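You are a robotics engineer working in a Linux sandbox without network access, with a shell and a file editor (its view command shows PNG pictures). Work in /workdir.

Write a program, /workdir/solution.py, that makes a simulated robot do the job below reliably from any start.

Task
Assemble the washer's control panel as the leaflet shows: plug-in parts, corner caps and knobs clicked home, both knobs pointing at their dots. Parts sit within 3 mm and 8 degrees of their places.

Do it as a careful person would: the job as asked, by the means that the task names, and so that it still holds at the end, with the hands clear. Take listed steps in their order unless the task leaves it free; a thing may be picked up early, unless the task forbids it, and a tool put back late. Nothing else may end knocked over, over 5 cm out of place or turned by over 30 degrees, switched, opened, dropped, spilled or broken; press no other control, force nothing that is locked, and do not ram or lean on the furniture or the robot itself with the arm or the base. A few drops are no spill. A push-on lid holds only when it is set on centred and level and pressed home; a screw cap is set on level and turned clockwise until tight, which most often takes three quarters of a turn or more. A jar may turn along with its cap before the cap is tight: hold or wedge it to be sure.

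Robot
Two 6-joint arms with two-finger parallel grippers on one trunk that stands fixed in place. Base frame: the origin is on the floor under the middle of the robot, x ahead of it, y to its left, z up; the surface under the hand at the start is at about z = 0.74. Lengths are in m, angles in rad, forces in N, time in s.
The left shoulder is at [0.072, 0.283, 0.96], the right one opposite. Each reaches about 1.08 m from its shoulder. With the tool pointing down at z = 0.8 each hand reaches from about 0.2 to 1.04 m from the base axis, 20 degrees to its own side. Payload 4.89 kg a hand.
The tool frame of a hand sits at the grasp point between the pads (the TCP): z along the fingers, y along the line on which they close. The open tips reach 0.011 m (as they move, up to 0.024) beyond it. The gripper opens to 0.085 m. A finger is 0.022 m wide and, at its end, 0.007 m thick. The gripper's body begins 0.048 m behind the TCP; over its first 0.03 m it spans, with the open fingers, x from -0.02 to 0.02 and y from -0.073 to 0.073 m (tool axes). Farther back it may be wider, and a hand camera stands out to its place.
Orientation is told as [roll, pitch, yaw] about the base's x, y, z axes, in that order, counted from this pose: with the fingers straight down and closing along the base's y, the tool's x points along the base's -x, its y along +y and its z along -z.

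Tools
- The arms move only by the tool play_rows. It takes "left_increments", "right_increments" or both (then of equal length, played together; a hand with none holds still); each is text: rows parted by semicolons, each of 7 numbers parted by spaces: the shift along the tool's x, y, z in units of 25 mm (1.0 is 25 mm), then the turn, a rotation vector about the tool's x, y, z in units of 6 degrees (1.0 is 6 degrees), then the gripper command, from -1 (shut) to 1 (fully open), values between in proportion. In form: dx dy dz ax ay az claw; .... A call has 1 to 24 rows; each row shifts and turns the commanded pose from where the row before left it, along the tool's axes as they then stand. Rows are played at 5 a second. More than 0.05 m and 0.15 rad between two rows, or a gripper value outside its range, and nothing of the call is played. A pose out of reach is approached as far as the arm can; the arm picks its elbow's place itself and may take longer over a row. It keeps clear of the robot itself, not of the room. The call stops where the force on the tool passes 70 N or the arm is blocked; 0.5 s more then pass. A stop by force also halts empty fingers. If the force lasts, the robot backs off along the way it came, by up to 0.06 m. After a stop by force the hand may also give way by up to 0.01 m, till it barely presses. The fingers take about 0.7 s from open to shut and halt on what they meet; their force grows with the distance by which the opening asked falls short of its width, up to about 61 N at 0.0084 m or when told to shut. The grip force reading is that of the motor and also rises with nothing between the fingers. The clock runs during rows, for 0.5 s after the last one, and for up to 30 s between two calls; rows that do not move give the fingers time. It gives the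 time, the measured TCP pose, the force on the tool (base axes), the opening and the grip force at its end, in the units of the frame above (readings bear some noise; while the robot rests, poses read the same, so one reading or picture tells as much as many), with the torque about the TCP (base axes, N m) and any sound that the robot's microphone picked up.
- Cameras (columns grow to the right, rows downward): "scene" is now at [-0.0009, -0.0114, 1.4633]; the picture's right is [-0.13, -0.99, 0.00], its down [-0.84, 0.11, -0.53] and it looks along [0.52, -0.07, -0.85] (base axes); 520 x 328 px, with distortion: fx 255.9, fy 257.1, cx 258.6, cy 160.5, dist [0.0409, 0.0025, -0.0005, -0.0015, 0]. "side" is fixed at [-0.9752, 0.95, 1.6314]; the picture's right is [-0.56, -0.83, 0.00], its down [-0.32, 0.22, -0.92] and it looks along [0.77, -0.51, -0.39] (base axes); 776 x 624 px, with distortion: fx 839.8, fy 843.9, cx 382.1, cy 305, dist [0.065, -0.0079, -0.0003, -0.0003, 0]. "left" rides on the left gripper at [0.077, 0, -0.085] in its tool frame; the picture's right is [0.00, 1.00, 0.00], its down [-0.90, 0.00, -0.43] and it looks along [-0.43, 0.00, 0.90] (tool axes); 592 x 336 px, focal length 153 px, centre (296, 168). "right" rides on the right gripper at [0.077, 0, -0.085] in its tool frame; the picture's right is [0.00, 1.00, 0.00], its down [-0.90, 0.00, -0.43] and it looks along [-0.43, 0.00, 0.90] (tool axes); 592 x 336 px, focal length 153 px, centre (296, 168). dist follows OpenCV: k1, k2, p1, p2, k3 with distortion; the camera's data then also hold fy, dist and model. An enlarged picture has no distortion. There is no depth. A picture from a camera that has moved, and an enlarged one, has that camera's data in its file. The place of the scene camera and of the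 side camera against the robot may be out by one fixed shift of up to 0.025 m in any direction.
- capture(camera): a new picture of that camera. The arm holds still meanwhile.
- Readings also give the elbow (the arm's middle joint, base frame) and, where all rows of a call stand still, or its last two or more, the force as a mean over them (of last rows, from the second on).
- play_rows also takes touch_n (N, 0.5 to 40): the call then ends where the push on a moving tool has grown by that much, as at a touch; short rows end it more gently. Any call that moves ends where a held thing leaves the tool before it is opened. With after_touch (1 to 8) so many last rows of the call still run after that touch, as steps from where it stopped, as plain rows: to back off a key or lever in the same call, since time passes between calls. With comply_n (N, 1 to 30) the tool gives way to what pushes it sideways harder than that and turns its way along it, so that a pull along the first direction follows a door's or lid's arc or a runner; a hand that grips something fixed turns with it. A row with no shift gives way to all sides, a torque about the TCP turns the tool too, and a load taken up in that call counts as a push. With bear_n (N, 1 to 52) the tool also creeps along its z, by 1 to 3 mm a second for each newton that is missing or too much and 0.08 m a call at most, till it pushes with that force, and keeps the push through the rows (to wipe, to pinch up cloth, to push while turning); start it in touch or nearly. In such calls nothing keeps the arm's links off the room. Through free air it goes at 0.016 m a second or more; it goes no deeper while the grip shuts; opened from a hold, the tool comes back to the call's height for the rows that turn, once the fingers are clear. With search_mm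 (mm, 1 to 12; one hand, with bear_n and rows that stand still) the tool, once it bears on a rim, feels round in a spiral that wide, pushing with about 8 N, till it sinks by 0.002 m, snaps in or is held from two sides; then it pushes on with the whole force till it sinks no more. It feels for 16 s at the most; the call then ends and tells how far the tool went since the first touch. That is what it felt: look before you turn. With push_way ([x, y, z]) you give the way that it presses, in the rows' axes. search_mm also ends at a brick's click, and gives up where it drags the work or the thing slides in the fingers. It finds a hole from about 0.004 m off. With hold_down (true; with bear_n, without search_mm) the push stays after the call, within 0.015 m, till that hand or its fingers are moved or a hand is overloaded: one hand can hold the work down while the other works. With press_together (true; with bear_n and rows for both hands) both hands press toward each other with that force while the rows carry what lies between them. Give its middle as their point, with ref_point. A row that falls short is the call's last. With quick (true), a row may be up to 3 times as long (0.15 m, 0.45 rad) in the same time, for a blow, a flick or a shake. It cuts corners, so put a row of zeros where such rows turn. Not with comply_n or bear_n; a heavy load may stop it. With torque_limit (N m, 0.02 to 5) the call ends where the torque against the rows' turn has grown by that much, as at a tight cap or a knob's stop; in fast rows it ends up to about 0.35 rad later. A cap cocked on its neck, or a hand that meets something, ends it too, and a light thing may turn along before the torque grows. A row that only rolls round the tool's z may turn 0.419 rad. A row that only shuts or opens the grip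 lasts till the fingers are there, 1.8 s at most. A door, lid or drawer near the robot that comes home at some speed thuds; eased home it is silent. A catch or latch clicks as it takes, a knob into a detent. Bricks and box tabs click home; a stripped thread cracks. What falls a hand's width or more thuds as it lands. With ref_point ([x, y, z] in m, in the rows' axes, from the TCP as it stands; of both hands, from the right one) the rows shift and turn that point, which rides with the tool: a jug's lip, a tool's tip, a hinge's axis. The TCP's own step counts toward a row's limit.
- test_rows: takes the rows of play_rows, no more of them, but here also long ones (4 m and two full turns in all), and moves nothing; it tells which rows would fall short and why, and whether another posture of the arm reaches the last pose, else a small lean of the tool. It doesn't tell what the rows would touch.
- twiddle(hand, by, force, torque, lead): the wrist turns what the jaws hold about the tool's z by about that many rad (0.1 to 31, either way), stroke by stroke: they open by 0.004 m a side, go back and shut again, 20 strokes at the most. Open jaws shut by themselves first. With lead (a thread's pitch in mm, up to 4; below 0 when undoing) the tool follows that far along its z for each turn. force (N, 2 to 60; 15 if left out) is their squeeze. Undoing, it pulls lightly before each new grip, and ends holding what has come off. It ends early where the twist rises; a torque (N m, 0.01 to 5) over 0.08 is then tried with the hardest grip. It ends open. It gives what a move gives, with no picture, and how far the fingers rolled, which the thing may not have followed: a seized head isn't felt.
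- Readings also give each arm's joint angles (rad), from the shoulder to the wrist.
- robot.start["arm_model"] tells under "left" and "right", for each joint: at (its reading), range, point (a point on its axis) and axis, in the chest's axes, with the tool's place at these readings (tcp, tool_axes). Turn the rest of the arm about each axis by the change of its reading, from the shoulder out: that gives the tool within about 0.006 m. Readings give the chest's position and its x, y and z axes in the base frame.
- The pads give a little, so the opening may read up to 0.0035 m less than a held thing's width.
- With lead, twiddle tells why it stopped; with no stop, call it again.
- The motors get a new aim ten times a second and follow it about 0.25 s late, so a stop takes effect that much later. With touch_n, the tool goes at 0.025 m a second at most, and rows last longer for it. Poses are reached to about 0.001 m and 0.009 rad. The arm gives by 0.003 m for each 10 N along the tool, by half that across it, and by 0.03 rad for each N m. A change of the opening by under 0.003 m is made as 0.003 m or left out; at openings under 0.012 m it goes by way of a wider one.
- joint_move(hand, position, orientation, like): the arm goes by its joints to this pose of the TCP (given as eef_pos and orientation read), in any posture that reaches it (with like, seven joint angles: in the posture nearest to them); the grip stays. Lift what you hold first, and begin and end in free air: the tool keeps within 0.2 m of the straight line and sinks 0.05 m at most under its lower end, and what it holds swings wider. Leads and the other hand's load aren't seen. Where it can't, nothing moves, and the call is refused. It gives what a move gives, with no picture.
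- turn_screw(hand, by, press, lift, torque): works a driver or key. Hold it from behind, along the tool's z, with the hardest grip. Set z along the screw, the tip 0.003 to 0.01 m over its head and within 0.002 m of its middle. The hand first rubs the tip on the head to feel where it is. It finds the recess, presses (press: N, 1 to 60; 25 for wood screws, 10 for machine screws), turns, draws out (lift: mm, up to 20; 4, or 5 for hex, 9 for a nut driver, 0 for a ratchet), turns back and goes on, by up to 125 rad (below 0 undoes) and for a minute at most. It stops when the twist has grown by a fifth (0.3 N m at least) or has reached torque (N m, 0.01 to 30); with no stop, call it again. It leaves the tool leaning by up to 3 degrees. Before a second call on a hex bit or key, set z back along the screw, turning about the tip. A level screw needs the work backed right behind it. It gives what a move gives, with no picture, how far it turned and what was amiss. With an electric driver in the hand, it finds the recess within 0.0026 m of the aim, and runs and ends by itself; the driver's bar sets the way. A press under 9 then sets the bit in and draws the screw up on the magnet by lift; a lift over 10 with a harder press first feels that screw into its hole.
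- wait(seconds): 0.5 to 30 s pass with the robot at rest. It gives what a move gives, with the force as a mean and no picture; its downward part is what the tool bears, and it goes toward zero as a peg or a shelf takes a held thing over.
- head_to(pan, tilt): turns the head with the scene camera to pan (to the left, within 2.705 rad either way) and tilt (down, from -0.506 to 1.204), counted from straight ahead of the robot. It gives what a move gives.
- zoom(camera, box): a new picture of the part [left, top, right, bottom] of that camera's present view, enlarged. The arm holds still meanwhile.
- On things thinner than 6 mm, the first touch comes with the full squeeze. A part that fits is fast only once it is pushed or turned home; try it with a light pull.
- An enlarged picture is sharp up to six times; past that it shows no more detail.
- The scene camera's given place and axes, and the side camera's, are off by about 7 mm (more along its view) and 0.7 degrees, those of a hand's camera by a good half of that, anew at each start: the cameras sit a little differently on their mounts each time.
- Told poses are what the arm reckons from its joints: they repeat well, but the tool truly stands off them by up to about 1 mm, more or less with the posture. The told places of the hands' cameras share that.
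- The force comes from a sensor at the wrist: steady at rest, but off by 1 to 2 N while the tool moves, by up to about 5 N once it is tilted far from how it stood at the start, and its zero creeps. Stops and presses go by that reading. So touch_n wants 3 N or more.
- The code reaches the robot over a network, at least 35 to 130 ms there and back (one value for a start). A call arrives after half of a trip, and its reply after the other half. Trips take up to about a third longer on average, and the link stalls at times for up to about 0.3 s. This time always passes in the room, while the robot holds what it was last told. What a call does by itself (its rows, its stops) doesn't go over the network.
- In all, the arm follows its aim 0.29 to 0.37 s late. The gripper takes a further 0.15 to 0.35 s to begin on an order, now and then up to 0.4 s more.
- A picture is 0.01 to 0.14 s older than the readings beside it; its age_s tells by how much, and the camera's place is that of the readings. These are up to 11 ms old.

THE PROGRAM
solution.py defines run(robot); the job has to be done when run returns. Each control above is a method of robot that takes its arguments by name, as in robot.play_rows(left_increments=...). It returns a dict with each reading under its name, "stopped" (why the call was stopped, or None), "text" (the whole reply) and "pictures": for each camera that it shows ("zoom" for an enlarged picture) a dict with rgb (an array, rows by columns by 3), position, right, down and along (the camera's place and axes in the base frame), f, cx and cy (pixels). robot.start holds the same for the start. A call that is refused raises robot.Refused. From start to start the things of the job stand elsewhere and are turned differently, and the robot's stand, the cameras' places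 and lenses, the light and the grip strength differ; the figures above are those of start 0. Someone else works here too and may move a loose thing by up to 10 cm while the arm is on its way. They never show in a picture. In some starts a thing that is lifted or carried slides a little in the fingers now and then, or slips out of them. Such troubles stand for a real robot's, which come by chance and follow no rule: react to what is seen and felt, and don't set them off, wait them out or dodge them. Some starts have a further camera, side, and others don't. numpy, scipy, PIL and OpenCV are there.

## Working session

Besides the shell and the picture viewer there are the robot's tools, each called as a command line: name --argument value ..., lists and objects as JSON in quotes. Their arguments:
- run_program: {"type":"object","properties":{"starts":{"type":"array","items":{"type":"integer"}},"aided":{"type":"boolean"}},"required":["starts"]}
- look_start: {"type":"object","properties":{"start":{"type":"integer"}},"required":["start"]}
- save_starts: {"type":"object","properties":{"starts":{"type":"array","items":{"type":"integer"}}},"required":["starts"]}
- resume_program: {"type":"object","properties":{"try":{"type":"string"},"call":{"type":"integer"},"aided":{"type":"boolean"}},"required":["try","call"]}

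Start 0 reads:
clock: 0.0
left_eef_pos: [0.5178, 0.3245, 1.0627]
left_orientation: [0.0, 0.0, -0.002]
left_contact_force: [0.0, 0.0, 0.0]
left_torque: [0.0, 0.0, 0.0]
left_grip_width: 0.0852
left_grasp_force: 0.1
left_joint angles: [-0.086, -0.086, 0.0, 1.859, 1.773, 1.571, -0.086]
left_elbow: [0.0248, 0.4099, 1.3829]
right_eef_pos: [0.6066, -0.1944, 1.0365]
right_orientation: [0.0, 0.0, -0.002]
right_contact_force: [0.0, 0.0, 0.0]
right_torque: [0.0, 0.0, 0.0]
right_grip_width: 0.0852
right_grasp_force: 0.1
right_joint angles: [0.162, 0.227, 0.0, 1.59, 1.817, 1.571, 0.164]
right_elbow: [0.153, -0.398, 1.3739]
chest position: [-0.0, 0.0001, 0.9601]
chest axes: [[1.0, -0.0004, 0.0], [0.0004, 1.0, 0.0], [0.0, 0.0, 1.0]]
head pan, tilt: [-0.134, 1.018]
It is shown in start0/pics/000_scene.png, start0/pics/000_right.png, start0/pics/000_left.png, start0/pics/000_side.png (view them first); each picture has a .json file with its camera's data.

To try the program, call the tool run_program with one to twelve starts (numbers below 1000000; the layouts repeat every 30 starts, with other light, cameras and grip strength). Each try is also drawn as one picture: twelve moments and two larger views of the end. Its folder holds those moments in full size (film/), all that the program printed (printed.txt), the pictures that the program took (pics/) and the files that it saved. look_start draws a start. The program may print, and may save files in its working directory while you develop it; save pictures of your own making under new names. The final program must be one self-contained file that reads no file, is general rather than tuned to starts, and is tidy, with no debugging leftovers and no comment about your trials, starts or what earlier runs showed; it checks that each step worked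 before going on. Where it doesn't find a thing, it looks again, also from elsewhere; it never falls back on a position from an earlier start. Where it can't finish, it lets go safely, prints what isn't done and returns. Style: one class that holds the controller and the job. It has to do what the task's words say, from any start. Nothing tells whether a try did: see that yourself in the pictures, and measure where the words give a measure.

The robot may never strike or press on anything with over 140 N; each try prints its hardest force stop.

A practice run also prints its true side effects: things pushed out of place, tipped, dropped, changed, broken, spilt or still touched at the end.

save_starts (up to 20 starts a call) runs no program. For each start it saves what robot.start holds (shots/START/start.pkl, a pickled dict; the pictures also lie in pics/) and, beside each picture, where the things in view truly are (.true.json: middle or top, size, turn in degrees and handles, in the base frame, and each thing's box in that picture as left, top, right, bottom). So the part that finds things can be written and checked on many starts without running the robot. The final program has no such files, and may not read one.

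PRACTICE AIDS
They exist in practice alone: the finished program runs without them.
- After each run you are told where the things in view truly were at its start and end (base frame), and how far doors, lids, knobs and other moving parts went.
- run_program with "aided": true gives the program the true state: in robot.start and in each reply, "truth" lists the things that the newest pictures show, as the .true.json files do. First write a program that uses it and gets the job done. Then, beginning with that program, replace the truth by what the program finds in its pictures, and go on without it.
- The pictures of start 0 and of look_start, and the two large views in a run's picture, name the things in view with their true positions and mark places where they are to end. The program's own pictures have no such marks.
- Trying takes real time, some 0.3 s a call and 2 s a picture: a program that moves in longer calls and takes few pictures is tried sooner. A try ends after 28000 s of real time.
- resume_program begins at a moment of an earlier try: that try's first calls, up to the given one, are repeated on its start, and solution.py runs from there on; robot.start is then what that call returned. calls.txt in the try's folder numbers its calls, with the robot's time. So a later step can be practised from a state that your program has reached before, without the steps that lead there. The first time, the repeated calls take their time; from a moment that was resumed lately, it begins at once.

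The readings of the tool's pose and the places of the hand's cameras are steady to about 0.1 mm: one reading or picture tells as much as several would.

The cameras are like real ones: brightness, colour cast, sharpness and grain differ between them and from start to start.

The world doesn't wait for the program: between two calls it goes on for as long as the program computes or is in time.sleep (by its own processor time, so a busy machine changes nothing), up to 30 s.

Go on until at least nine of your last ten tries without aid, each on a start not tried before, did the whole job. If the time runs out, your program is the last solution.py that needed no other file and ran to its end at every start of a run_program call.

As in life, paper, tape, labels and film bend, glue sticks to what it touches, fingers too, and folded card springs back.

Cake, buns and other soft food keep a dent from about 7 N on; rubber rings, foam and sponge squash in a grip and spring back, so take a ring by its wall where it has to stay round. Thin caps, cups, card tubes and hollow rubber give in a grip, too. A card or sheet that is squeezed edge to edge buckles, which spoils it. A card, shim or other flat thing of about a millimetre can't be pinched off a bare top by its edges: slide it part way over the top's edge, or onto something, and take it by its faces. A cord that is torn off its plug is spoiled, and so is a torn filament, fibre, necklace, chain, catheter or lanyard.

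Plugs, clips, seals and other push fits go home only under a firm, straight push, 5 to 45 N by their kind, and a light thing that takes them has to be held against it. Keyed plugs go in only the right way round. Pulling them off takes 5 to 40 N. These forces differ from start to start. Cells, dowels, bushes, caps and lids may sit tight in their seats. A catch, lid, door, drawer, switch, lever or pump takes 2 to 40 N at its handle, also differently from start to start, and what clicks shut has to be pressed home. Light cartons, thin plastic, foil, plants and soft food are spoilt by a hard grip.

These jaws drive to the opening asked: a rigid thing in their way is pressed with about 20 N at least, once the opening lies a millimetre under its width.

```bash
cd /workdir; ls -laR . | head -60; cat start0/pics/*.json; nproc; free -g; python3 -c "import cv2, scipy, numpy; print(cv2.__version__, scipy.__version__, numpy.__version__)"; python3 --version
```

```text
.:
total 16
drwxr-xr-x  4 agent agent 4096 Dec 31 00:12 .
drwxr-xr-x 22 root  root  4096 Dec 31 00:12 ..
drwxr-xr-x  2 agent agent 4096 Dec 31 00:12 pics
drwxr-xr-x  3 agent agent 4096 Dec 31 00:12 start0

./pics:
total 8
drwxr-xr-x 2 agent agent 4096 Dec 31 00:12 .
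drwxr-xr-x 4 agent agent 4096 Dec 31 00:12 ..

./start0:
total 12
drwxr-xr-x 3 agent agent 4096 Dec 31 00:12 .
drwxr-xr-x 4 agent agent 4096 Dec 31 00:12 ..
drwxr-xr-x 2 agent agent 4096 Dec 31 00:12 pics

./start0/pics:
total 1448
drwxr-xr-x 2 agent agent   4096 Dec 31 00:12 .
drwxr-xr-x 3 agent agent   4096 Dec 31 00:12 ..
-rw-r--r-- 1 agent agent    193 Jan  1  1970 000_left.json
-rw-r--r-- 1 agent agent 266190 Jan  1  1970 000_left.png
-rw-r--r-- 1 agent agent    196 Jan  1  1970 000_right.json
-rw-r--r-- 1 agent agent 272752 Jan  1  1970 000_right.png
-rw-r--r-- 1 agent agent    279 Jan  1  1970 000_scene.json
-rw-r--r-- 1 agent agent 282388 Jan  1  1970 000_scene.png
-rw-r--r-- 1 agent agent    276 Jan  1  1970 000_side.json
-rw-r--r-- 1 agent agent 632091 Jan  1  1970 000_side.png
{"position": [0.4399, 0.3253, 1.1473], "right": [0.0005, 1.0, 0.0006], "down": [0.9033, -0.0007, 0.429], "along": [0.429, 0.0003, -0.9033], "f": 152.8, "cx": 296.0, "cy": 168.0, "age_s": 0.039}{"position": [0.5292, -0.1942, 1.1214], "right": [0.0004, 1.0, 0.0009], "down": [0.9032, -0.0007, 0.4292], "along": [0.4292, 0.0007, -0.9032], "f": 152.8, "cx": 296.0, "cy": 168.0, "age_s": 0.036}{"position": [-0.0009, -0.0114, 1.4633], "right": [-0.1337, -0.991, 0.0], "down": [-0.8434, 0.1138, -0.5251], "along": [0.5204, -0.0702, -0.8511], "f": 255.9, "cx": 258.6, "cy": 160.5, "fy": 257.1, "dist": [0.0409, 0.0025, -0.0005, -0.0015, 0], "model": "radial", "age_s": 0.044}{"position": [-0.9752, 0.95, 1.6314], "right": [-0.5573, -0.8303, 0.0], "down": [-0.3228, 0.2167, -0.9213], "along": [0.765, -0.5135, -0.3887], "f": 839.8, "cx": 382.1, "cy": 305.0, "fy": 843.9, "dist": [0.065, -0.0079, -0.0003, -0.0003, 0], "model": "radial", "age_s": 0.108}2
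               total        used        free      shared  buff/cache   available
Mem:               3           0           3           0           0           3
Swap:              0           0           0
4.12.0 1.16.1 2.3.5
Python 3.13.15
```

View /workdir/start0/pics/000_scene.png

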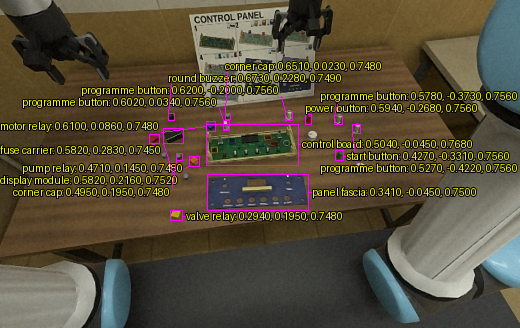

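View /workdir/start0/pics/000_right.png

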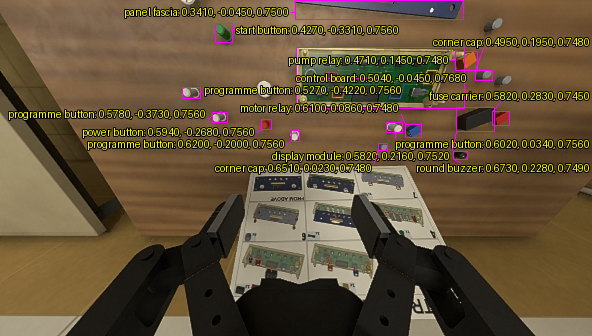

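View /workdir/start0/pics/000_left.png

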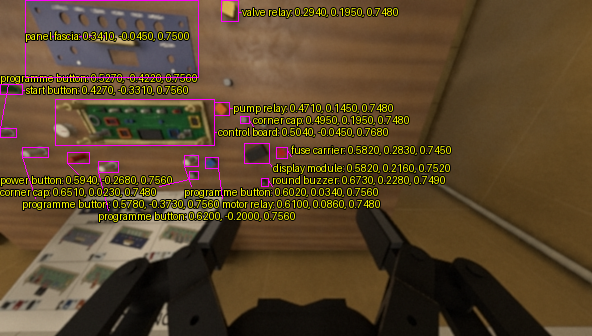

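View /workdir/start0/pics/000_side.png

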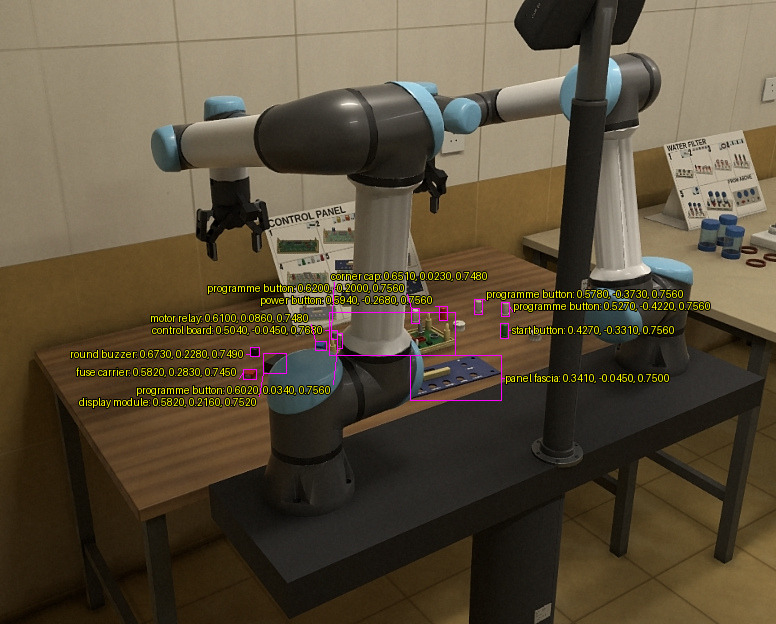

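save_starts --starts '[0,1,2,3,4,5,6,7,8,9,10,11,12,13,14,15,16,17,18,19]'

```text
shots/0: start.pkl, pics/000_scene.true.json, pics/000_right.true.json, pics/000_left.true.json, pics/000_side.true.json
shots/1: start.pkl, pics/000_scene.true.json, pics/000_right.true.json, pics/000_left.true.json, pics/000_side.true.json
shots/2: start.pkl, pics/000_scene.true.json, pics/000_right.true.json, pics/000_left.true.json
shots/3: start.pkl, pics/000_scene.true.json, pics/000_right.true.json, pics/000_left.true.json, pics/000_side.true.json
shots/4: start.pkl, pics/000_scene.true.json, pics/000_right.true.json, pics/000_left.true.json
shots/5: start.pkl, pics/000_scene.true.json, pics/000_right.true.json, pics/000_left.true.json
shots/6: start.pkl, pics/000_scene.true.json, pics/000_right.true.json, pics/000_left.true.json, pics/000_side.true.json
shots/7: start.pkl, pics/000_scene.true.json, pics/000_right.true.json, pics/000_left.true.json, pics/000_side.true.json
shots/8: start.pkl, pics/000_scene.true.json, pics/000_right.true.json, pics/000_left.true.json, pics/000_side.true.json
shots/9: start.pkl, pics/000_scene.true.json, pics/000_right.true.json, pics/000_left.true.json, pics/000_side.true.json
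shots/10: start.pkl, pics/000_scene.true.json, pics/000_right.true.json, pics/000_left.true.json
shots/11: start.pkl, pics/000_scene.true.json, pics/000_right.true.json, pics/000_left.true.json
shots/12: start.pkl, pics/000_scene.true.json, pics/000_right.true.json, pics/000_left.true.json, pics/000_side.true.json
shots/13: start.pkl, pics/000_scene.true.json, pics/000_right.true.json, pics/000_left.true.json
shots/14: start.pkl, pics/000_scene.true.json, pics/000_right.true.json, pics/000_left.true.json, pics/000_side.true.json
shots/15: start.pkl, pics/000_scene.true.json, pics/000_right.true.json, pics/000_left.true.json, pics/000_side.true.json
shots/16: start.pkl, pics/000_scene.true.json, pics/000_right.true.json, pics/000_left.true.json, pics/000_side.true.json
shots/17: start.pkl, pics/000_scene.true.json, pics/000_right.true.json, pics/000_left.true.json, pics/000_side.true.json
shots/18: start.pkl, pics/000_scene.true.json, pics/000_right.true.json, pics/000_left.true.json, pics/000_side.true.json
shots/19: start.pkl, pics/000_scene.true.json, pics/000_right.true.json, pics/000_left.true.json
```

```bash
cd /workdir; ls shots/0 shots/0/pics; cat shots/0/pics/000_scene.true.json; echo; python3 -c "
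import pickle
d=pickle.load(open('shots/0/start.pkl','rb'))
for k,v in d.items():
    if k=='pictures':
        for c,p in v.items(): print(c,{a:(b if a!='rgb' else b.shape) for a,b in p.items()})
    else: print(k,':',v)
"
```

```text
shots/0:
pics
start.pkl

shots/0/pics:
000_left.json
000_left.png
000_left.true.json
000_right.json
000_right.png
000_right.true.json
000_scene.json
000_scene.png
000_scene.true.json
000_side.json
000_side.png
000_side.true.json
{"time_s": 0.0, "things": [{"name": "control board", "centre": [0.504, -0.045, 0.768], "size": [0.3, 0.104, 0.057], "yaw": -91.0, "tilt": 0, "foot_top_z": [0.74, 0.797], "box": [206, 124, 298, 165]}, {"name": "power button", "centre": [0.594, -0.268, 0.756], "size": [0.021, 0.021, 0.033], "yaw": -103.0, "tilt": 0, "foot_top_z": [0.74, 0.773], "box": [305, 114, 311, 124]}, {"name": "programme button", "centre": [0.602, 0.034, 0.756], "size": [0.021, 0.021, 0.033], "yaw": -78.0, "tilt": 0, "foot_top_z": [0.74, 0.773], "box": [223, 120, 229, 130]}, {"name": "programme button", "centre": [0.578, -0.373, 0.756], "size": [0.021, 0.021, 0.033], "yaw": -45.0, "tilt": 0, "foot_top_z": [0.74, 0.773], "box": [334, 115, 342, 124]}, {"name": "programme button", "centre": [0.62, -0.2, 0.756], "size": [0.021, 0.021, 0.033], "yaw": -17.0, "tilt": 0, "foot_top_z": [0.74, 0.773], "box": [285, 111, 292, 120]}, {"name": "programme button", "centre": [0.527, -0.422, 0.756], "size": [0.021, 0.021, 0.033], "yaw": 124.0, "tilt": 0, "foot_top_z": [0.74, 0.773], "box": [352, 124, 360, 133]}, {"name": "start button", "centre": [0.427, -0.331, 0.756], "size": [0.021, 0.021, 0.033], "yaw": -76.0, "tilt": 0, "foot_top_z": [0.74, 0.773], "box": [335, 150, 343, 160]}, {"name": "panel fascia", "centre": [0.341, -0.045, 0.75], "size": [0.3, 0.104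, 0.02], "yaw": -95.0, "tilt": 0, "foot_top_z": [0.74, 0.76], "box": [207, 174, 308, 210]}, {"name": "motor relay", "centre": [0.61, 0.086, 0.748], "size": [0.02, 0.017, 0.022], "yaw": 37.0, "tilt": 90, "foot_top_z": [0.74, 0.757], "box": [206, 121, 215, 131]}, {"name": "pump relay", "centre": [0.471, 0.145, 0.748], "size": [0.02, 0.017, 0.022], "yaw": -48.0, "tilt": 90, "foot_top_z": [0.74, 0.757], "box": [189, 156, 199, 166]}, {"name": "valve relay", "centre": [0.294, 0.195, 0.748], "size": [0.017, 0.02, 0.022], "yaw": -111.0, "tilt": 90, "foot_top_z": [0.74, 0.757], "box": [170, 210, 182, 220]}, {"name": "fuse carrier", "centre": [0.582, 0.283, 0.745], "size": [0.022, 0.011, 0.022], "yaw": -140.0, "tilt": 90, "foot_top_z": [0.74, 0.751], "box": [149, 134, 159, 143]}, {"name": "display module", "centre": [0.582, 0.216, 0.752], "size": [0.054, 0.024, 0.031], "yaw": 115.0, "tilt": 90, "foot_top_z": [0.74, 0.764], "box": [163, 128, 183, 143]}, {"name": "round buzzer", "centre": [0.673, 0.228, 0.749], "size": [0.018, 0.018, 0.019], "yaw": -39.0, "tilt": 0, "foot_top_z": [0.74, 0.759], "box": [168, 113, 174, 120]}, {"name": "corner cap", "centre": [0.651, 0.023, 0.748], "size": [0.016, 0.016, 0.016], "yaw": 37.0, "tilt": 0, "foot_top_z": [0.74, 0.756], "box": [225, 113, 230, 119]}, {"name": "corner cap", "centre": [0.495, 0.195, 0.748], "size": [0.016, 0.016, 0.016], "yaw": 87.0, "tilt": 0, "foot_top_z": [0.74, 0.756], "box": [176, 153, 182, 160]}]}
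stopped : None
text : clock: 0.0
left_eef_pos: [0.5178, 0.3245, 1.0627]
left_orientation: [0.0, 0.0, -0.002]
left_contact_force: [0.0, 0.0, 0.0]
left_torque: [0.0, 0.0, 0.0]
left_grip_width: 0.0852
left_grasp_force: 0.1
left_joint angles: [-0.086, -0.086, 0.0, 1.859, 1.773, 1.571, -0.086]
left_elbow: [0.0248, 0.4099, 1.3829]
right_eef_pos: [0.6066, -0.1944, 1.0365]
right_orientation: [0.0, 0.0, -0.002]
right_contact_force: [0.0, 0.0, 0.0]
right_torque: [0.0, 0.0, 0.0]
right_grip_width: 0.0852
right_grasp_force: 0.1
right_joint angles: [0.162, 0.227, 0.0, 1.59, 1.817, 1.571, 0.164]
right_elbow: [0.153, -0.398, 1.3739]
chest position: [-0.0, 0.0001, 0.9601]
chest axes: [[1.0, -0.0004, 0.0], [0.0004, 1.0, 0.0], [0.0, 0.0, 1.0]]
head pan, tilt: [-0.134, 1.018]
clock : 0.0
left_eef_pos : [0.5178, 0.3245, 1.0627]
left_orientation : [0.0, 0.0, -0.002]
left_contact_force : [0.0, 0.0, 0.0]
left_torque : [0.0, 0.0, 0.0]
left_grip_width : 0.0852
left_grasp_force : 0.1
left_joint angles : [-0.086, -0.086, 0.0, 1.859, 1.773, 1.571, -0.086]
left_elbow : [0.0248, 0.4099, 1.3829]
right_eef_pos : [0.6066, -0.1944, 1.0365]
right_orientation : [0.0, 0.0, -0.002]
right_contact_force : [0.0, 0.0, 0.0]
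right_torque : [0.0, 0.0, 0.0]
right_grip_width : 0.0852
right_grasp_force : 0.1
right_joint angles : [0.162, 0.227, 0.0, 1.59, 1.817, 1.571, 0.164]
right_elbow : [0.153, -0.398, 1.3739]
chest position : [-0.0, 0.0001, 0.9601]
chest axes : [[1.0, -0.0004, 0.0], [0.0004, 1.0, 0.0], [0.0, 0.0, 1.0]]
head pan, tilt : [-0.134, 1.018]
scene {'position': array([-9.0000e-04, -1.1400e-02,  1.4633e+00]), 'right': array([-0.1337, -0.991 ,  0.    ]), 'down': array([-0.8434,  0.1138, -0.5251]), 'along': array([ 0.5204, -0.0702, -0.8511]), 'f': 255.9, 'cx': 258.6, 'cy': 160.5, 'fy': 257.1, 'dist': array([ 0.0409,  0.0025, -0.0005, -0.0015,  0.    ]), 'model': 'radial', 'age_s': 0.044, 'rgb': (328, 520, 3)}
right {'position': array([ 0.5292, -0.1942,  1.1214]), 'right': array([4.e-04, 1.e+00, 9.e-04]), 'down': array([ 9.032e-01, -7.000e-04,  4.292e-01]), 'along': array([ 4.292e-01,  7.000e-04, -9.032e-01]), 'f': 152.8, 'cx': 296.0, 'cy': 168.0, 'age_s': 0.036, 'rgb': (336, 592, 3)}
left {'position': array([0.4399, 0.3253, 1.1473]), 'right': array([5.e-04, 1.e+00, 6.e-04]), 'down': array([ 9.033e-01, -7.000e-04,  4.290e-01]), 'along': array([ 4.290e-01,  3.000e-04, -9.033e-01]), 'f': 152.8, 'cx': 296.0, 'cy': 168.0, 'age_s': 0.039, 'rgb': (336, 592, 3)}
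side {'position': array([-0.9752,  0.95  ,  1.6314]), 'right': array([-0.5573, -0.8303,  0.    ]), 'down': array([-0.3228,  0.2167, -0.9213]), 'along': array([ 0.765 , -0.5135, -0.3887]), 'f': 839.8, 'cx': 382.1, 'cy': 305.0, 'fy': 843.9, 'dist': array([ 0.065 , -0.0079, -0.0003, -0.0003,  0.    ]), 'model': 'radial', 'age_s': 0.108, 'rgb': (624, 776, 3)}
arm_model : {'left': {'at': [-0.08517, -0.085, 0.0, 1.8579, 1.77291, 1.57062, -0.0857], 'range': [[-2.96706, 2.96706], [-1.65806, 1.95477], [0.0, 0.0], [0.03491, 2.86234], [-1.15192, 4.76475], [-2.96706, 2.96706], [-3.05433, 3.05433]], 'point': [[0.06, 0.42, 0.0], [0.0717, 0.2825, 0.0], [0.0717, 0.2825, 0.0], [0.0247, 0.41, 0.4235], [0.4073, 0.4426, 0.3447], [0.4181, 0.3161, 0.3447], [0.5177, 0.3246, 0.2447]], 'axis': [[0.0, 0.0, -1.0], [-0.085, 0.9964, 0.0], [0.0, 0.0, 0.0], [-0.085, 0.9964, 0.0], [0.085, -0.9964, 0.0], [0.9964, 0.085, -0.0001], [0.0001, 0.0001, 1.0]], 'slides': [False, False, False, False, False, False, False], 'tcp': [0.5177, 0.3246, 0.1027], 'tool_axes': [[-1.0, 0.0005, 0.0001], [0.0005, 1.0, -0.0001], [-0.0001, -0.0001, -1.0]]}, 'right': {'at': [0.16284, 0.22742, 0.0, 1.5893, 1.81689, 1.5708, 0.16336], 'range': [[-2.96706, 2.96706], [-1.65806, 1.95477], [0.0, 0.0], [0.03491, 2.86234], [-1.15192, 4.76475], [-2.96706, 2.96706], [-3.05433, 3.05433]], 'point': [[0.06, -0.42, 0.0], [0.0376, -0.2838, 0.0], [0.0376, -0.2838, 0.0], [0.1534, -0.3976, 0.4141], [0.5286, -0.3359, 0.3186], [0.508, -0.2106, 0.3186], [0.6067, -0.1944, 0.2186]], 'axis': [[0.0, 0.0, 1.0], [-0.1621, 0.9868, 0.0], [0.0, 0.0, 0.0], [-0.1621, 0.9868, 0.0], [0.1621, -0.9868, 0.0], [-0.9868, -0.1621, -0.0001], [0.0001, 0.0001, -1.0]], 'slides': [False, False, False, False, False, False, False], 'tcp': [0.6067, -0.1944, 0.0766], 'tool_axes':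 [[-1.0, 0.0006, -0.0001], [0.0006, 1.0, 0.0001], [0.0001, 0.0001, -1.0]]}}
```

save_starts --starts '[20,21,22,23,24,25,26,27,28,29]'

```text
shots/20: start.pkl, pics/000_scene.true.json, pics/000_right.true.json, pics/000_left.true.json, pics/000_side.true.json
shots/21: start.pkl, pics/000_scene.true.json, pics/000_right.true.json, pics/000_left.true.json, pics/000_side.true.json
shots/22: start.pkl, pics/000_scene.true.json, pics/000_right.true.json, pics/000_left.true.json
shots/23: start.pkl, pics/000_scene.true.json, pics/000_right.true.json, pics/000_left.true.json, pics/000_side.true.json
shots/24: start.pkl, pics/000_scene.true.json, pics/000_right.true.json, pics/000_left.true.json, pics/000_side.true.json
shots/25: start.pkl, pics/000_scene.true.json, pics/000_right.true.json, pics/000_left.true.json, pics/000_side.true.json
shots/26: start.pkl, pics/000_scene.true.json, pics/000_right.true.json, pics/000_left.true.json
shots/27: start.pkl, pics/000_scene.true.json, pics/000_right.true.json, pics/000_left.true.json, pics/000_side.true.json
shots/28: start.pkl, pics/000_scene.true.json, pics/000_right.true.json, pics/000_left.true.json
shots/29: start.pkl, pics/000_scene.true.json, pics/000_right.true.json, pics/000_left.true.json, pics/000_side.true.json
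```

```bash
cd /workdir; cat > solution.py <<'EOF'
import numpy as np
def run(robot):
    import json
    print(json.dumps(robot.start.get('truth'), indent=0, default=str)[:6000])
    r = robot.zoom(camera='scene', box=[185,0,325,110])
    print(r['text']); print({k:(v if k!='rgb' else v.shape) for k,v in r['pictures']['zoom'].items()})
    r = robot.zoom(camera='scene', box=[195,115,315,215])
    r = robot.zoom(camera='scene', box=[140,100,240,225])
    r = robot.zoom(camera='scene', box=[280,100,380,180])
    r = robot.zoom(camera='right', box=[225,160,455,320])
    print(r['text']); print({k:(v if k!='rgb' else v.shape) for k,v in r['pictures']['zoom'].items()})
    r = robot.zoom(camera='right', box=[290,30,470,130])
    print(r['text']); print({k:(v if k!='rgb' else v.shape) for k,v in r['pictures']['zoom'].items()})
    print(json.dumps(r.get('truth'), default=str))
EOF
python3 - <<'EOF'
import json,glob,collections
for s in range(30):
    th={}
    for f in glob.glob(f'/workdir/shots/{s}/pics/*.true.json'):
        for t in json.load(open(f))['things']:
            th[(t['name'],tuple(t['centre']))]=t
    c=collections.Counter(k[0] for k in th)
    b=[t for t in th.values() if t['name']=='control board']
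    f=[t for t in th.values() if t['name']=='panel fascia']
    print(s,len(th),[(x['centre'],x['yaw'],x['size']) for x in b+f],dict(c))
EOF
```

```text
0 16 [([0.504, -0.045, 0.768], -91.0, [0.3, 0.104, 0.057]), ([0.341, -0.045, 0.75], -95.0, [0.3, 0.104, 0.02])] {'control board': 1, 'power button': 1, 'programme button': 4, 'start button': 1, 'panel fascia': 1, 'motor relay': 1, 'pump relay': 1, 'valve relay': 1, 'fuse carrier': 1, 'display module': 1, 'round buzzer': 1, 'corner cap': 2}
1 16 [([0.588, 0.069, 0.768], 71.0, [0.3, 0.104, 0.057]), ([0.37, 0.1, 0.75], -90.0, [0.3, 0.104, 0.02])] {'control board': 1, 'power button': 1, 'programme button': 4, 'start button': 1, 'panel fascia': 1, 'motor relay': 1, 'pump relay': 1, 'valve relay': 1, 'fuse carrier': 1, 'display module': 1, 'round buzzer': 1, 'corner cap': 2}
2 16 [([0.477, -0.133, 0.768], -77.0, [0.3, 0.104, 0.057]), ([0.301, -0.111, 0.75], -88.0, [0.3, 0.104, 0.02])] {'control board': 1, 'power button': 1, 'programme button': 4, 'start button': 1, 'panel fascia': 1, 'motor relay': 1, 'pump relay': 1, 'valve relay': 1, 'fuse carrier': 1, 'display module': 1, 'round buzzer': 1, 'corner cap': 2}
3 16 [([0.57, 0.0, 0.768], -90.0, [0.3, 0.104, 0.057]), ([0.424, 0.029, 0.75], -97.0, [0.3, 0.104, 0.02])] {'control board': 1, 'power button': 1, 'programme button': 4, 'start button': 1, 'panel fascia': 1, 'motor relay': 1, 'pump relay': 1, 'valve relay': 1, 'fuse carrier': 1, 'display module': 1, 'round buzzer': 1, 'corner cap': 2}
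4 16 [([0.456, -0.079, 0.768], -94.0, [0.3, 0.104, 0.057]), ([0.289, -0.135, 0.75], -82.0, [0.3, 0.104, 0.02])] {'control board': 1, 'power button': 1, 'programme button': 4, 'start button': 1, 'panel fascia': 1, 'motor relay': 1, 'pump relay': 1, 'valve relay': 1, 'fuse carrier': 1, 'display module': 1, 'round buzzer': 1, 'corner cap': 2}
5 16 [([0.485, 0.028, 0.768], -87.0, [0.3, 0.104, 0.057]), ([0.32, 0.0, 0.75], -90.0, [0.3, 0.104, 0.02])] {'control board': 1, 'power button': 1, 'programme button': 4, 'start button': 1, 'panel fascia': 1, 'motor relay': 1, 'pump relay': 1, 'valve relay': 1, 'fuse carrier': 1, 'display module': 1, 'round buzzer': 1, 'corner cap': 2}
6 16 [([0.576, -0.103, 0.768], -89.0, [0.3, 0.104, 0.057]), ([0.445, -0.09, 0.75], -89.0, [0.3, 0.104, 0.02])] {'control board': 1, 'power button': 1, 'programme button': 4, 'start button': 1, 'panel fascia': 1, 'motor relay': 1, 'pump relay': 1, 'valve relay': 1, 'fuse carrier': 1, 'display module': 1, 'round buzzer': 1, 'corner cap': 2}
7 16 [([0.549, 0.009, 0.768], -80.0, [0.3, 0.104, 0.057]), ([0.339, -0.095, 0.75], -93.0, [0.3, 0.104, 0.02])] {'control board': 1, 'power button': 1, 'programme button': 4, 'start button': 1, 'panel fascia': 1, 'motor relay': 1, 'pump relay': 1, 'valve relay': 1, 'fuse carrier': 1, 'display module': 1, 'round buzzer': 1, 'corner cap': 2}
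8 16 [([0.542, -0.112, 0.768], -87.0, [0.3, 0.104, 0.057]), ([0.377, -0.118, 0.75], 97.0, [0.3, 0.104, 0.02])] {'control board': 1, 'power button': 1, 'programme button': 4, 'start button': 1, 'panel fascia': 1, 'motor relay': 1, 'pump relay': 1, 'valve relay': 1, 'fuse carrier': 1, 'display module': 1, 'round buzzer': 1, 'corner cap': 2}
9 16 [([0.563, -0.03, 0.768], -81.0, [0.3, 0.104, 0.057]), ([0.346, 0.005, 0.75], -91.0, [0.3, 0.104, 0.02])] {'control board': 1, 'power button': 1, 'programme button': 4, 'start button': 1, 'panel fascia': 1, 'motor relay': 1, 'pump relay': 1, 'valve relay': 1, 'fuse carrier': 1, 'display module': 1, 'round buzzer': 1, 'corner cap': 2}
10 16 [([0.446, -0.062, 0.768], -90.0, [0.3, 0.104, 0.057]), ([0.294, -0.054, 0.75], -87.0, [0.3, 0.104, 0.02])] {'control board': 1, 'power button': 1, 'programme button': 4, 'start button': 1, 'panel fascia': 1, 'motor relay': 1, 'pump relay': 1, 'valve relay': 1, 'fuse carrier': 1, 'display module': 1, 'round buzzer': 1, 'corner cap': 2}
11 16 [([0.67, -0.1, 0.768], -90.0, [0.3, 0.104, 0.057]), ([0.505, -0.076, 0.75], -97.0, [0.3, 0.104, 0.02])] {'control board': 1, 'power button': 1, 'programme button': 4, 'start button': 1, 'panel fascia': 1, 'motor relay': 1, 'pump relay': 1, 'valve relay': 1, 'fuse carrier': 1, 'display module': 1, 'corner cap': 3}
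12 16 [([0.547, -0.064, 0.768], -95.0, [0.3, 0.104, 0.057]), ([0.4, -0.025, 0.75], -85.0, [0.3, 0.104, 0.02])] {'control board': 1, 'power button': 1, 'programme button': 4, 'start button': 1, 'panel fascia': 1, 'motor relay': 1, 'pump relay': 1, 'valve relay': 1, 'fuse carrier': 1, 'display module': 1, 'round buzzer': 1, 'corner cap': 2}
13 16 [([0.463, 0.056, 0.768], -89.0, [0.3, 0.104, 0.057]), ([0.315, 0.061, 0.75], -96.0, [0.3, 0.104, 0.02])] {'control board': 1, 'power button': 1, 'programme button': 4, 'start button': 1, 'panel fascia': 1, 'motor relay': 1, 'pump relay': 1, 'valve relay': 1, 'fuse carrier': 1, 'display module': 1, 'round buzzer': 1, 'corner cap': 2}
14 16 [([0.501, 0.092, 0.768], -114.0, [0.3, 0.104, 0.057]), ([0.291, 0.095, 0.75], -87.0, [0.3, 0.104, 0.02])] {'control board': 1, 'power button': 1, 'programme button': 4, 'start button': 1, 'panel fascia': 1, 'motor relay': 1, 'pump relay': 1, 'valve relay': 1, 'fuse carrier': 1, 'display module': 1, 'round buzzer': 1, 'corner cap': 2}
15 16 [([0.59, 0.017, 0.768], -87.0, [0.3, 0.104, 0.057]), ([0.41, 0.002, 0.75], 88.0, [0.3, 0.104, 0.02])] {'control board': 1, 'power button': 1, 'programme button': 4, 'start button': 1, 'panel fascia': 1, 'motor relay': 1, 'pump relay': 1, 'valve relay': 1, 'fuse carrier': 1, 'display module': 1, 'round buzzer': 1, 'corner cap': 2}
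16 16 [([0.505, 0.07, 0.768], -91.0, [0.3, 0.104, 0.057]), ([0.362, 0.144, 0.75], -83.0, [0.3, 0.104, 0.02])] {'control board': 1, 'power button': 1, 'programme button': 4, 'start button': 1, 'panel fascia': 1, 'motor relay': 1, 'pump relay': 1, 'valve relay': 1, 'fuse carrier': 1, 'display module': 1, 'round buzzer': 1, 'corner cap': 2}
17 16 [([0.525, 0.02, 0.768], -91.0, [0.3, 0.104, 0.057]), ([0.399, 0.036, 0.75], -90.0, [0.3, 0.104, 0.02])] {'control board': 1, 'power button': 1, 'programme button': 4, 'start button': 1, 'panel fascia': 1, 'motor relay': 1, 'pump relay': 1, 'valve relay': 1, 'fuse carrier': 1, 'display module': 1, 'round buzzer': 1, 'corner cap': 2}
18 16 [([0.535, 0.082, 0.768], -88.0, [0.3, 0.104, 0.057]), ([0.378, 0.028, 0.75], -101.0, [0.3, 0.104, 0.02])] {'control board': 1, 'power button': 1, 'programme button': 4, 'start button': 1, 'panel fascia': 1, 'motor relay': 1, 'pump relay': 1, 'valve relay': 1, 'fuse carrier': 1, 'display module': 1, 'round buzzer': 1, 'corner cap': 2}
19 16 [([0.454, 0.009, 0.768], -92.0, [0.3, 0.104, 0.057]), ([0.292, -0.003, 0.75], -95.0, [0.3, 0.104, 0.02])] {'control board': 1, 'power button': 1, 'programme button': 4, 'start button': 1, 'panel fascia': 1, 'motor relay': 1, 'pump relay': 1, 'valve relay': 1, 'fuse carrier': 1, 'display module': 1, 'round buzzer': 1, 'corner cap': 2}
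20 16 [([0.48, 0.093, 0.768], -94.0, [0.3, 0.104, 0.057]), ([0.306, 0.115, 0.75], 84.0, [0.3, 0.104, 0.02])] {'control board': 1, 'power button': 1, 'programme button': 4, 'start button': 1, 'panel fascia': 1, 'motor relay': 1, 'pump relay': 1, 'valve relay': 1, 'fuse carrier': 1, 'display module': 1, 'round buzzer': 1, 'corner cap': 2}
21 16 [([0.52, -0.05, 0.768], -90.0, [0.3, 0.104, 0.057]), ([0.342, -0.047, 0.75], -94.0, [0.3, 0.104, 0.02])] {'control board': 1, 'power button': 1, 'programme button': 4, 'start button': 1, 'panel fascia': 1, 'motor relay': 1, 'pump relay': 1, 'valve relay': 1, 'fuse carrier': 1, 'display module': 1, 'round buzzer': 1, 'corner cap': 2}
22 16 [([0.584, 0.107, 0.768], -92.0, [0.3, 0.104, 0.057]), ([0.42, 0.1, 0.75], -90.0, [0.3, 0.104, 0.02])] {'control board': 1, 'power button': 1, 'programme button': 4, 'start button': 1, 'panel fascia': 1, 'motor relay': 1, 'pump relay': 1, 'valve relay': 1, 'fuse carrier': 1, 'display module': 1, 'round buzzer': 1, 'corner cap': 2}
23 16 [([0.821, -0.059, 0.768], -89.0, [0.3, 0.104, 0.057]), ([0.667, -0.074, 0.75], -89.0, [0.3, 0.104, 0.02])] {'control board': 1, 'power button': 1, 'programme button': 4, 'start button': 1, 'panel fascia': 1, 'motor relay': 1, 'pump relay': 1, 'valve relay': 1, 'fuse carrier': 1, 'display module': 1, 'round buzzer': 1, 'corner cap': 2}
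24 16 [([0.562, 0.018, 0.768], 91.0, [0.3, 0.104, 0.057]), ([0.392, 0.048, 0.75], -76.0, [0.3, 0.104, 0.02])] {'control board': 1, 'power button': 1, 'programme button': 4, 'start button': 1, 'panel fascia': 1, 'motor relay': 1, 'pump relay': 1, 'valve relay': 1, 'fuse carrier': 1, 'display module': 1, 'round buzzer': 1, 'corner cap': 2}
25 16 [([0.515, -0.117, 0.768], -89.0, [0.3, 0.104, 0.057]), ([0.328, -0.357, 0.75], 88.0, [0.3, 0.104, 0.02])] {'control board': 1, 'power button': 1, 'programme button': 4, 'start button': 1, 'panel fascia': 1, 'motor relay': 1, 'pump relay': 1, 'valve relay': 1, 'fuse carrier': 1, 'display module': 1, 'round buzzer': 1, 'corner cap': 2}
26 16 [([0.501, -0.01, 0.768], -90.0, [0.3, 0.104, 0.057]), ([0.373, -0.028, 0.75], -92.0, [0.3, 0.104, 0.02])] {'control board': 1, 'power button': 1, 'programme button': 4, 'start button': 1, 'panel fascia': 1, 'motor relay': 1, 'pump relay': 1, 'valve relay': 1, 'fuse carrier': 1, 'display module': 1, 'round buzzer': 1, 'corner cap': 2}
27 16 [([0.521, 0.018, 0.768], -105.0, [0.3, 0.104, 0.057]), ([0.3, -0.064, 0.75], -92.0, [0.3, 0.104, 0.02])] {'control board': 1, 'power button': 1, 'programme button': 4, 'start button': 1, 'panel fascia': 1, 'motor relay': 1, 'pump relay': 1, 'valve relay': 1, 'fuse carrier': 1, 'display module': 1, 'round buzzer': 1, 'corner cap': 2}
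28 16 [([0.497, -0.055, 0.768], -90.0, [0.3, 0.104, 0.057]), ([0.345, -0.056, 0.75], -101.0, [0.3, 0.104, 0.02])] {'control board': 1, 'power button': 1, 'programme button': 4, 'start button': 1, 'panel fascia': 1, 'motor relay': 1, 'pump relay': 1, 'valve relay': 1, 'fuse carrier': 1, 'display module': 1, 'round buzzer': 1, 'corner cap': 2}
29 16 [([0.62, -0.016, 0.768], -90.0, [0.3, 0.104, 0.057]), ([0.42, -0.048, 0.75], -92.0, [0.3, 0.104, 0.02])] {'control board': 1, 'power button': 1, 'programme button': 4, 'start button': 1, 'panel fascia': 1, 'motor relay': 1, 'pump relay': 1, 'valve relay': 1, 'fuse carrier': 1, 'display module': 1, 'round buzzer': 1, 'corner cap': 2}
```

run_program --starts '[0]' --aided true

```text
start 0: the program ran to its end; ended at 0 s after 6 calls; force stops 0; side effects: none; picture: runs/003_start0/film.png
truly, at the start (base frame, m): control board middle [0.504, -0.045, 0.768], turned -91.0 degrees; power button middle [0.594, -0.268, 0.756], turned -103.0 degrees; programme button middle [0.602, 0.034, 0.756], turned -78.0 degrees; programme button middle [0.578, -0.373, 0.756], turned -45.0 degrees; programme button middle [0.62, -0.2, 0.756], turned -17.0 degrees; programme button middle [0.527, -0.422, 0.756], turned 124.0 degrees; start button middle [0.427, -0.331, 0.756], turned -76.0 degrees; panel fascia middle [0.341, -0.045, 0.75], turned -95.0 degrees; motor relay middle [0.61, 0.086, 0.748], turned 37.0 degrees; pump relay middle [0.471, 0.145, 0.748], turned -48.0 degrees; valve relay middle [0.294, 0.195, 0.748], turned -111.0 degrees; fuse carrier middle [0.582, 0.283, 0.745], turned -140.0 degrees; display module middle [0.582, 0.216, 0.752], turned 115.0 degrees; round buzzer middle [0.673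, 0.228, 0.749], turned -39.0 degrees; corner cap middle [0.651, 0.023, 0.748], turned 37.0 degrees; corner cap middle [0.495, 0.195, 0.748], turned 87.0 degrees
truly, at the end (base frame, m): control board middle [0.504, -0.045, 0.768], turned -91.0 degrees; power button middle [0.594, -0.268, 0.756], turned -103.0 degrees; programme button middle [0.602, 0.034, 0.756], turned -78.0 degrees; programme button middle [0.578, -0.373, 0.756], turned -45.0 degrees; programme button middle [0.62, -0.2, 0.756], turned -17.0 degrees; programme button middle [0.527, -0.422, 0.756], turned 124.0 degrees; start button middle [0.427, -0.331, 0.756], turned -76.0 degrees; panel fascia middle [0.341, -0.045, 0.75], turned -95.0 degrees; motor relay middle [0.61, 0.086, 0.748], turned 37.0 degrees; pump relay middle [0.471, 0.145, 0.748], turned -48.0 degrees; valve relay middle [0.294, 0.195, 0.748], turned -111.0 degrees; fuse carrier middle [0.582, 0.283, 0.745], turned -140.0 degrees; display module middle [0.582, 0.216, 0.752], turned 115.0 degrees; round buzzer middle [0.673, 0.228, 0.749], turned -39.0 degrees; corner cap middle [0.651, 0.023, 0.748], turned 37.0 degrees; corner cap middle [0.495, 0.195, 0.748], turned 87.0 degrees
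]), 'down': array([ 9.034e-01, -4.000e-04,  4.289e-01]), 'along': array([ 4.289e-01,  9.000e-04, -9.034e-01]), 'f': 502.4, 'cx': 19.7, 'cy': 457.4, 'age_s': 0.039, 'rgb': (336, 592, 3)}
[{"name": "control board", "centre": [0.504, -0.045, 0.768], "size": [0.3, 0.104, 0.057], "yaw": -91.0, "tilt": 0, "foot_top_z": [0.74, 0.797]}, {"name": "power button", "centre": [0.594, -0.268, 0.756], "size": [0.021, 0.021, 0.033], "yaw": -103.0, "tilt": 0, "foot_top_z": [0.74, 0.773]}, {"name": "programme button", "centre": [0.602, 0.034, 0.756], "size": [0.021, 0.021, 0.033], "yaw": -78.0, "tilt": 0, "foot_top_z": [0.74, 0.773]}, {"name": "programme button", "centre": [0.578, -0.373, 0.756], "size": [0.021, 0.021, 0.033], "yaw": -45.0, "tilt": 0, "foot_top_z": [0.74, 0.773]}, {"name": "programme button", "centre": [0.62, -0.2, 0.756], "size": [0.021, 0.021, 0.033], "yaw": -17.0, "tilt": 0, "foot_top_z": [0.74, 0.773]}, {"name": "programme button", "centre": [0.527, -0.422, 0.756], "size": [0.021, 0.021, 0.033], "yaw": 124.0, "tilt": 0, "foot_top_z": [0.74, 0.773]}, {"name": "start button", "centre": [0.427, -0.331, 0.756], "size": [0.021, 0.021, 0.033], "yaw": -76.0, "tilt": 0, "foot_top_z": [0.74, 0.773]}, {"name": "panel fascia", "centre": [0.341, -0.045, 0.75], "size": [0.3, 0.104, 0.02], "yaw": -95.0, "tilt": 0, "foot_top_z": [0.74, 0.76]}, {"name": "motor relay", "centre": [0.61, 0.086, 0.748], "size": [0.02, 0.017, 0.022], "yaw": 37.0, "tilt": 90, "foot_top_z": [0.74, 0.757]}, {"name": "pump relay", "centre": [0.471, 0.145, 0.748], "size": [0.02, 0.017, 0.022], "yaw": -48.0, "tilt": 90, "foot_top_z": [0.74, 0.757]}, {"name": "valve relay", "centre": [0.294, 0.195, 0.748], "size": [0.017, 0.02, 0.022], "yaw": -111.0, "tilt": 90, "foot_top_z": [0.74, 0.757]}, {"name": "fuse carrier",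 "centre": [0.582, 0.283, 0.745], "size": [0.022, 0.011, 0.022], "yaw": -140.0, "tilt": 90, "foot_top_z": [0.74, 0.751]}, {"name": "display module", "centre": [0.582, 0.216, 0.752], "size": [0.054, 0.024, 0.031], "yaw": 115.0, "tilt": 90, "foot_top_z": [0.74, 0.764]}, {"name": "round buzzer", "centre": [0.673, 0.228, 0.749], "size": [0.018, 0.018, 0.019], "yaw": -39.0, "tilt": 0, "foot_top_z": [0.74, 0.759]}, {"name": "corner cap", "centre": [0.651, 0.023, 0.748], "size": [0.016, 0.016, 0.016], "yaw": 37.0, "tilt": 0, "foot_top_z": [0.74, 0.756]}, {"name": "corner cap", "centre": [0.495, 0.195, 0.748], "size": [0.016, 0.016, 0.016], "yaw": 87.0, "tilt": 0, "foot_top_z": [0.74, 0.756]}]
```

```bash
cd /workdir; ls -R runs/003_start0 | head -50; cat runs/003_start0/calls.txt; head -c 2500 runs/003_start0/printed.txt; grep -n "position" runs/003_start0/printed.txt | cut -c1-400; cat runs/003_start0/pics/*zoom*.json
```

```text
runs/003_start0:
calls.txt
film
film.png
pics
printed.txt
solution.py

runs/003_start0/film:
00_0s.png
01_0s.png
02_0s.png
03_0s.png
04_0s.png
05_0s.png
06_0s.png
07_0s.png
08_0s.png
09_0s.png
10_0s.png
11_0s.png

runs/003_start0/pics:
000_left.json
000_left.png
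000_right.json
000_right.png
000_scene.json
000_scene.png
000_side.json
000_side.png
001_zoom.json
001_zoom.png
002_zoom.json
002_zoom.png
003_zoom.json
003_zoom.png
004_zoom.json
004_zoom.png
005_zoom.json
005_zoom.png
006_zoom.json
006_zoom.png
1 0.1 s zoom
2 0.1 s zoom
3 0.1 s zoom
4 0.2 s zoom
5 0.2 s zoom
6 0.3 s zoom
[
{
"name": "control board",
"centre": [
0.504,
-0.045,
0.768
],
"size": [
0.3,
0.104,
0.057
],
"yaw": -91.0,
"tilt": 0,
"foot_top_z": [
0.74,
0.797
]
},
{
"name": "power button",
"centre": [
0.594,
-0.268,
0.756
],
"size": [
0.021,
0.021,
0.033
],
"yaw": -103.0,
"tilt": 0,
"foot_top_z": [
0.74,
0.773
]
},
{
"name": "programme button",
"centre": [
0.602,
0.034,
0.756
],
"size": [
0.021,
0.021,
0.033
],
"yaw": -78.0,
"tilt": 0,
"foot_top_z": [
0.74,
0.773
]
},
{
"name": "programme button",
"centre": [
0.578,
-0.373,
0.756
],
"size": [
0.021,
0.021,
0.033
],
"yaw": -45.0,
"tilt": 0,
"foot_top_z": [
0.74,
0.773
]
},
{
"name": "programme button",
"centre": [
0.62,
-0.2,
0.756
],
"size": [
0.021,
0.021,
0.033
],
"yaw": -17.0,
"tilt": 0,
"foot_top_z": [
0.74,
0.773
]
},
{
"name": "programme button",
"centre": [
0.527,
-0.422,
0.756
],
"size": [
0.021,
0.021,
0.033
],
"yaw": 124.0,
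"tilt": 0,
"foot_top_z": [
0.74,
0.773
]
},
{
"name": "start button",
"centre": [
0.427,
-0.331,
0.756
],
"size": [
0.021,
0.021,
0.033
],
"yaw": -76.0,
"tilt": 0,
"foot_top_z": [
0.74,
0.773
]
},
{
"name": "panel fascia",
"centre": [
0.341,
-0.045,
0.75
],
"size": [
0.3,
0.104,
0.02
],
"yaw": -95.0,
"tilt": 0,
"foot_top_z": [
0.74,
0.76
]
},
{
"name": "motor relay",
"centre": [
0.61,
0.086,
0.748
],
"size": [
0.02,
0.017,
0.022
],
"yaw": 37.0,
"tilt": 90,
"foot_top_z": [
0.74,
0.757
]
},
{
"name": "pump relay",
"centre": [
0.471,
0.145,
0.748
],
"size": [
0.02,
0.017,
0.022
],
"yaw": -48.0,
"tilt": 90,
"foot_top_z": [
0.74,
0.757
]
},
{
"name": "valve relay",
"centre": [
0.294,
0.195,
0.748
],
"size": [
0.017,
0.02,
0.022
],
"yaw": -111.0,
"tilt": 90,
"foot_top_z": [
0.74,
0.757
]
},
{
"name": "fuse carrier",
"centre": [
0.582,
0.283,
0.745
],
"size": [
0.022,
0.011,
0.022
],
"yaw": -140.0,
"tilt": 90,
"foot_top_z": [
0.74,
0.751
]
},
{
"name": "display module",
"centre": [
0.582,
0.216,
0.752
],
"size": [
0.054,
0.024,
0.031
],
"yaw": 115.0,
"tilt": 90,
"foot_top_z": [
0.74,
0.764
]
},
{
"name": "round buzzer",
"centre": [
0.673,
0.228,
0.749
],
"size": [
0.018,
0.018,
0.019
],
"yaw": -39.0,
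"tilt": 0,
"foot_top_z": [
0.74,
0.759
]
},
{
"name": "corner cap",
"centre": [
0.651,
0.023,
0.748
],
"size": [
0.016,
0.016,
0.016
],
"yaw": 37.0,
"tilt": 0,
"foot_top_z": [
0.74,
0.756
]
},
{
"name": "corner cap",
"centre": [
0.495,
0.195,
0.748
],
"size": [
0.016,
0.016,
0.016
],
"yaw": 87.0,
"tilt": 0,
"foot_top_z": [
0.74,
0.756
]
}
]
3.05 times; it has an f, cx and cy of its own
{'position308:{'position': array([-9.0000e-04, -1.1500e-02,  1.4633e+00]), 'right': array([-0.1334, -0.9911,  0.    ]), 'down': array([-0.8435,  0.1135, -0.5251]), 'along': array([ 0.5204, -0.07  , -0.8511]), 'f': 781.6, 'cx': 270.4, 'cy': 479.7, 'age_s': 0.027, 'rgb': (327, 520, 3)}
310:{'position': array([ 0.5291, -0.1938,  1.1213]), 'right': array([0.   , 1.   , 0.001]), 'down': array([ 9.034e-01, -4.000e-04,  4.289e-01]), 'along': array([ 4.289e-01,  9.000e-04, -9.034e-01]), 'f': 320.8, 'cx': 203.6, 'cy': 16.8, 'age_s': 0.033, 'rgb': (336, 592, 3)}
312:{'position': array([ 0.5291, -0.1939,  1.1213]), 'right': array([0.   , 1.   , 0.001]), 'down': array([ 9.034e-01, -4.000e-04,  4.289e-01]), 'along': array([ 4.289e-01,  9.000e-04, -9.034e-01]), 'f': 502.4, 'cx': 19.7, 'cy': 457.4, 'age_s': 0.039, 'rgb': (336, 592, 3)}
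{"position": [-0.0009, -0.0115, 1.4633], "right": [-0.1334, -0.9911, 0.0], "down": [-0.8435, 0.1135, -0.5251], "along": [0.5204, -0.07, -0.8511], "f": 781.6, "cx": 270.4, "cy": 479.7, "age_s": 0.027}{"position": [-0.0009, -0.0114, 1.4633], "right": [-0.1333, -0.9911, 0.0], "down": [-0.8435, 0.1135, -0.5251], "along": [0.5204, -0.07, -0.8511], "f": 843.5, "cx": 271.5, "cy": 148.9, "age_s": 0.044}{"position": [-0.0009, -0.0114, 1.4633], "right": [-0.1333, -0.9911, 0.0], "down": [-0.8435, 0.1134, -0.5251], "along": [0.5204, -0.07, -0.8511], "f": 675.3, "cx": 439.1, "cy": 158.4, "age_s": 0.027}{"position": [-0.0009, -0.0114, 1.4633], "right": [-0.1333, -0.9911, 0.0], "down": [-0.8435, 0.1134, -0.5251], "along": [0.5204, -0.07, -0.8511], "f": 1054.6, "cx": -32.4, "cy": 247.4, "age_s": 0.024}{"position": [0.5291, -0.1938, 1.1213], "right": [0.0, 1.0, 0.001], "down": [0.9034, -0.0004, 0.4289], "along": [0.4289, 0.0009, -0.9034], "f": 320.8, "cx": 203.6, "cy": 16.8, "age_s": 0.033}{"position": [0.5291, -0.1939, 1.1213], "right": [0.0, 1.0, 0.001], "down": [0.9034, -0.0004, 0.4289], "along": [0.4289, 0.0009, -0.9034], "f": 502.4, "cx": 19.7, "cy": 457.4, "age_s": 0.039}
```

View /workdir/runs/003_start0/film.png

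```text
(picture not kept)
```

```bash
cd /workdir; mkdir -p v; cat > mont.py <<'EOF'
import sys, cv2, numpy as np
def mont(files, out, cols=2, scale=1.0, labels=True):
    ims=[cv2.imread(f) if isinstance(f,str) else f for f in files]
    ims=[cv2.resize(i,None,fx=scale,fy=scale,interpolation=cv2.INTER_CUBIC if scale>1 else cv2.INTER_AREA) for i in ims]
    h=max(i.shape[0] for i in ims); w=max(i.shape[1] for i in ims)
    rows=(len(ims)+cols-1)//cols
    M=np.zeros((rows*h,cols*w,3),np.uint8)
    for k,i in enumerate(ims):
        y,x=(k//cols)*h,(k%cols)*w
        M[y:y+i.shape[0],x:x+i.shape[1]]=i
        if labels and isinstance(files[k],str):
            cv2.putText(M,'/'.join(files[k].split('/')[-3::2])[:-4],(x+3,y+14),0,0.45,(0,255,255),1)
    cv2.imwrite(out,M)
if __name__=='__main__':
    mont(sys.argv[4:],sys.argv[1],int(sys.argv[2]),float(sys.argv[3]))
EOF
python3 mont.py v/a.png 2 1.5 runs/003_start0/pics/00?_zoom.png
```

```text
(no output)
```

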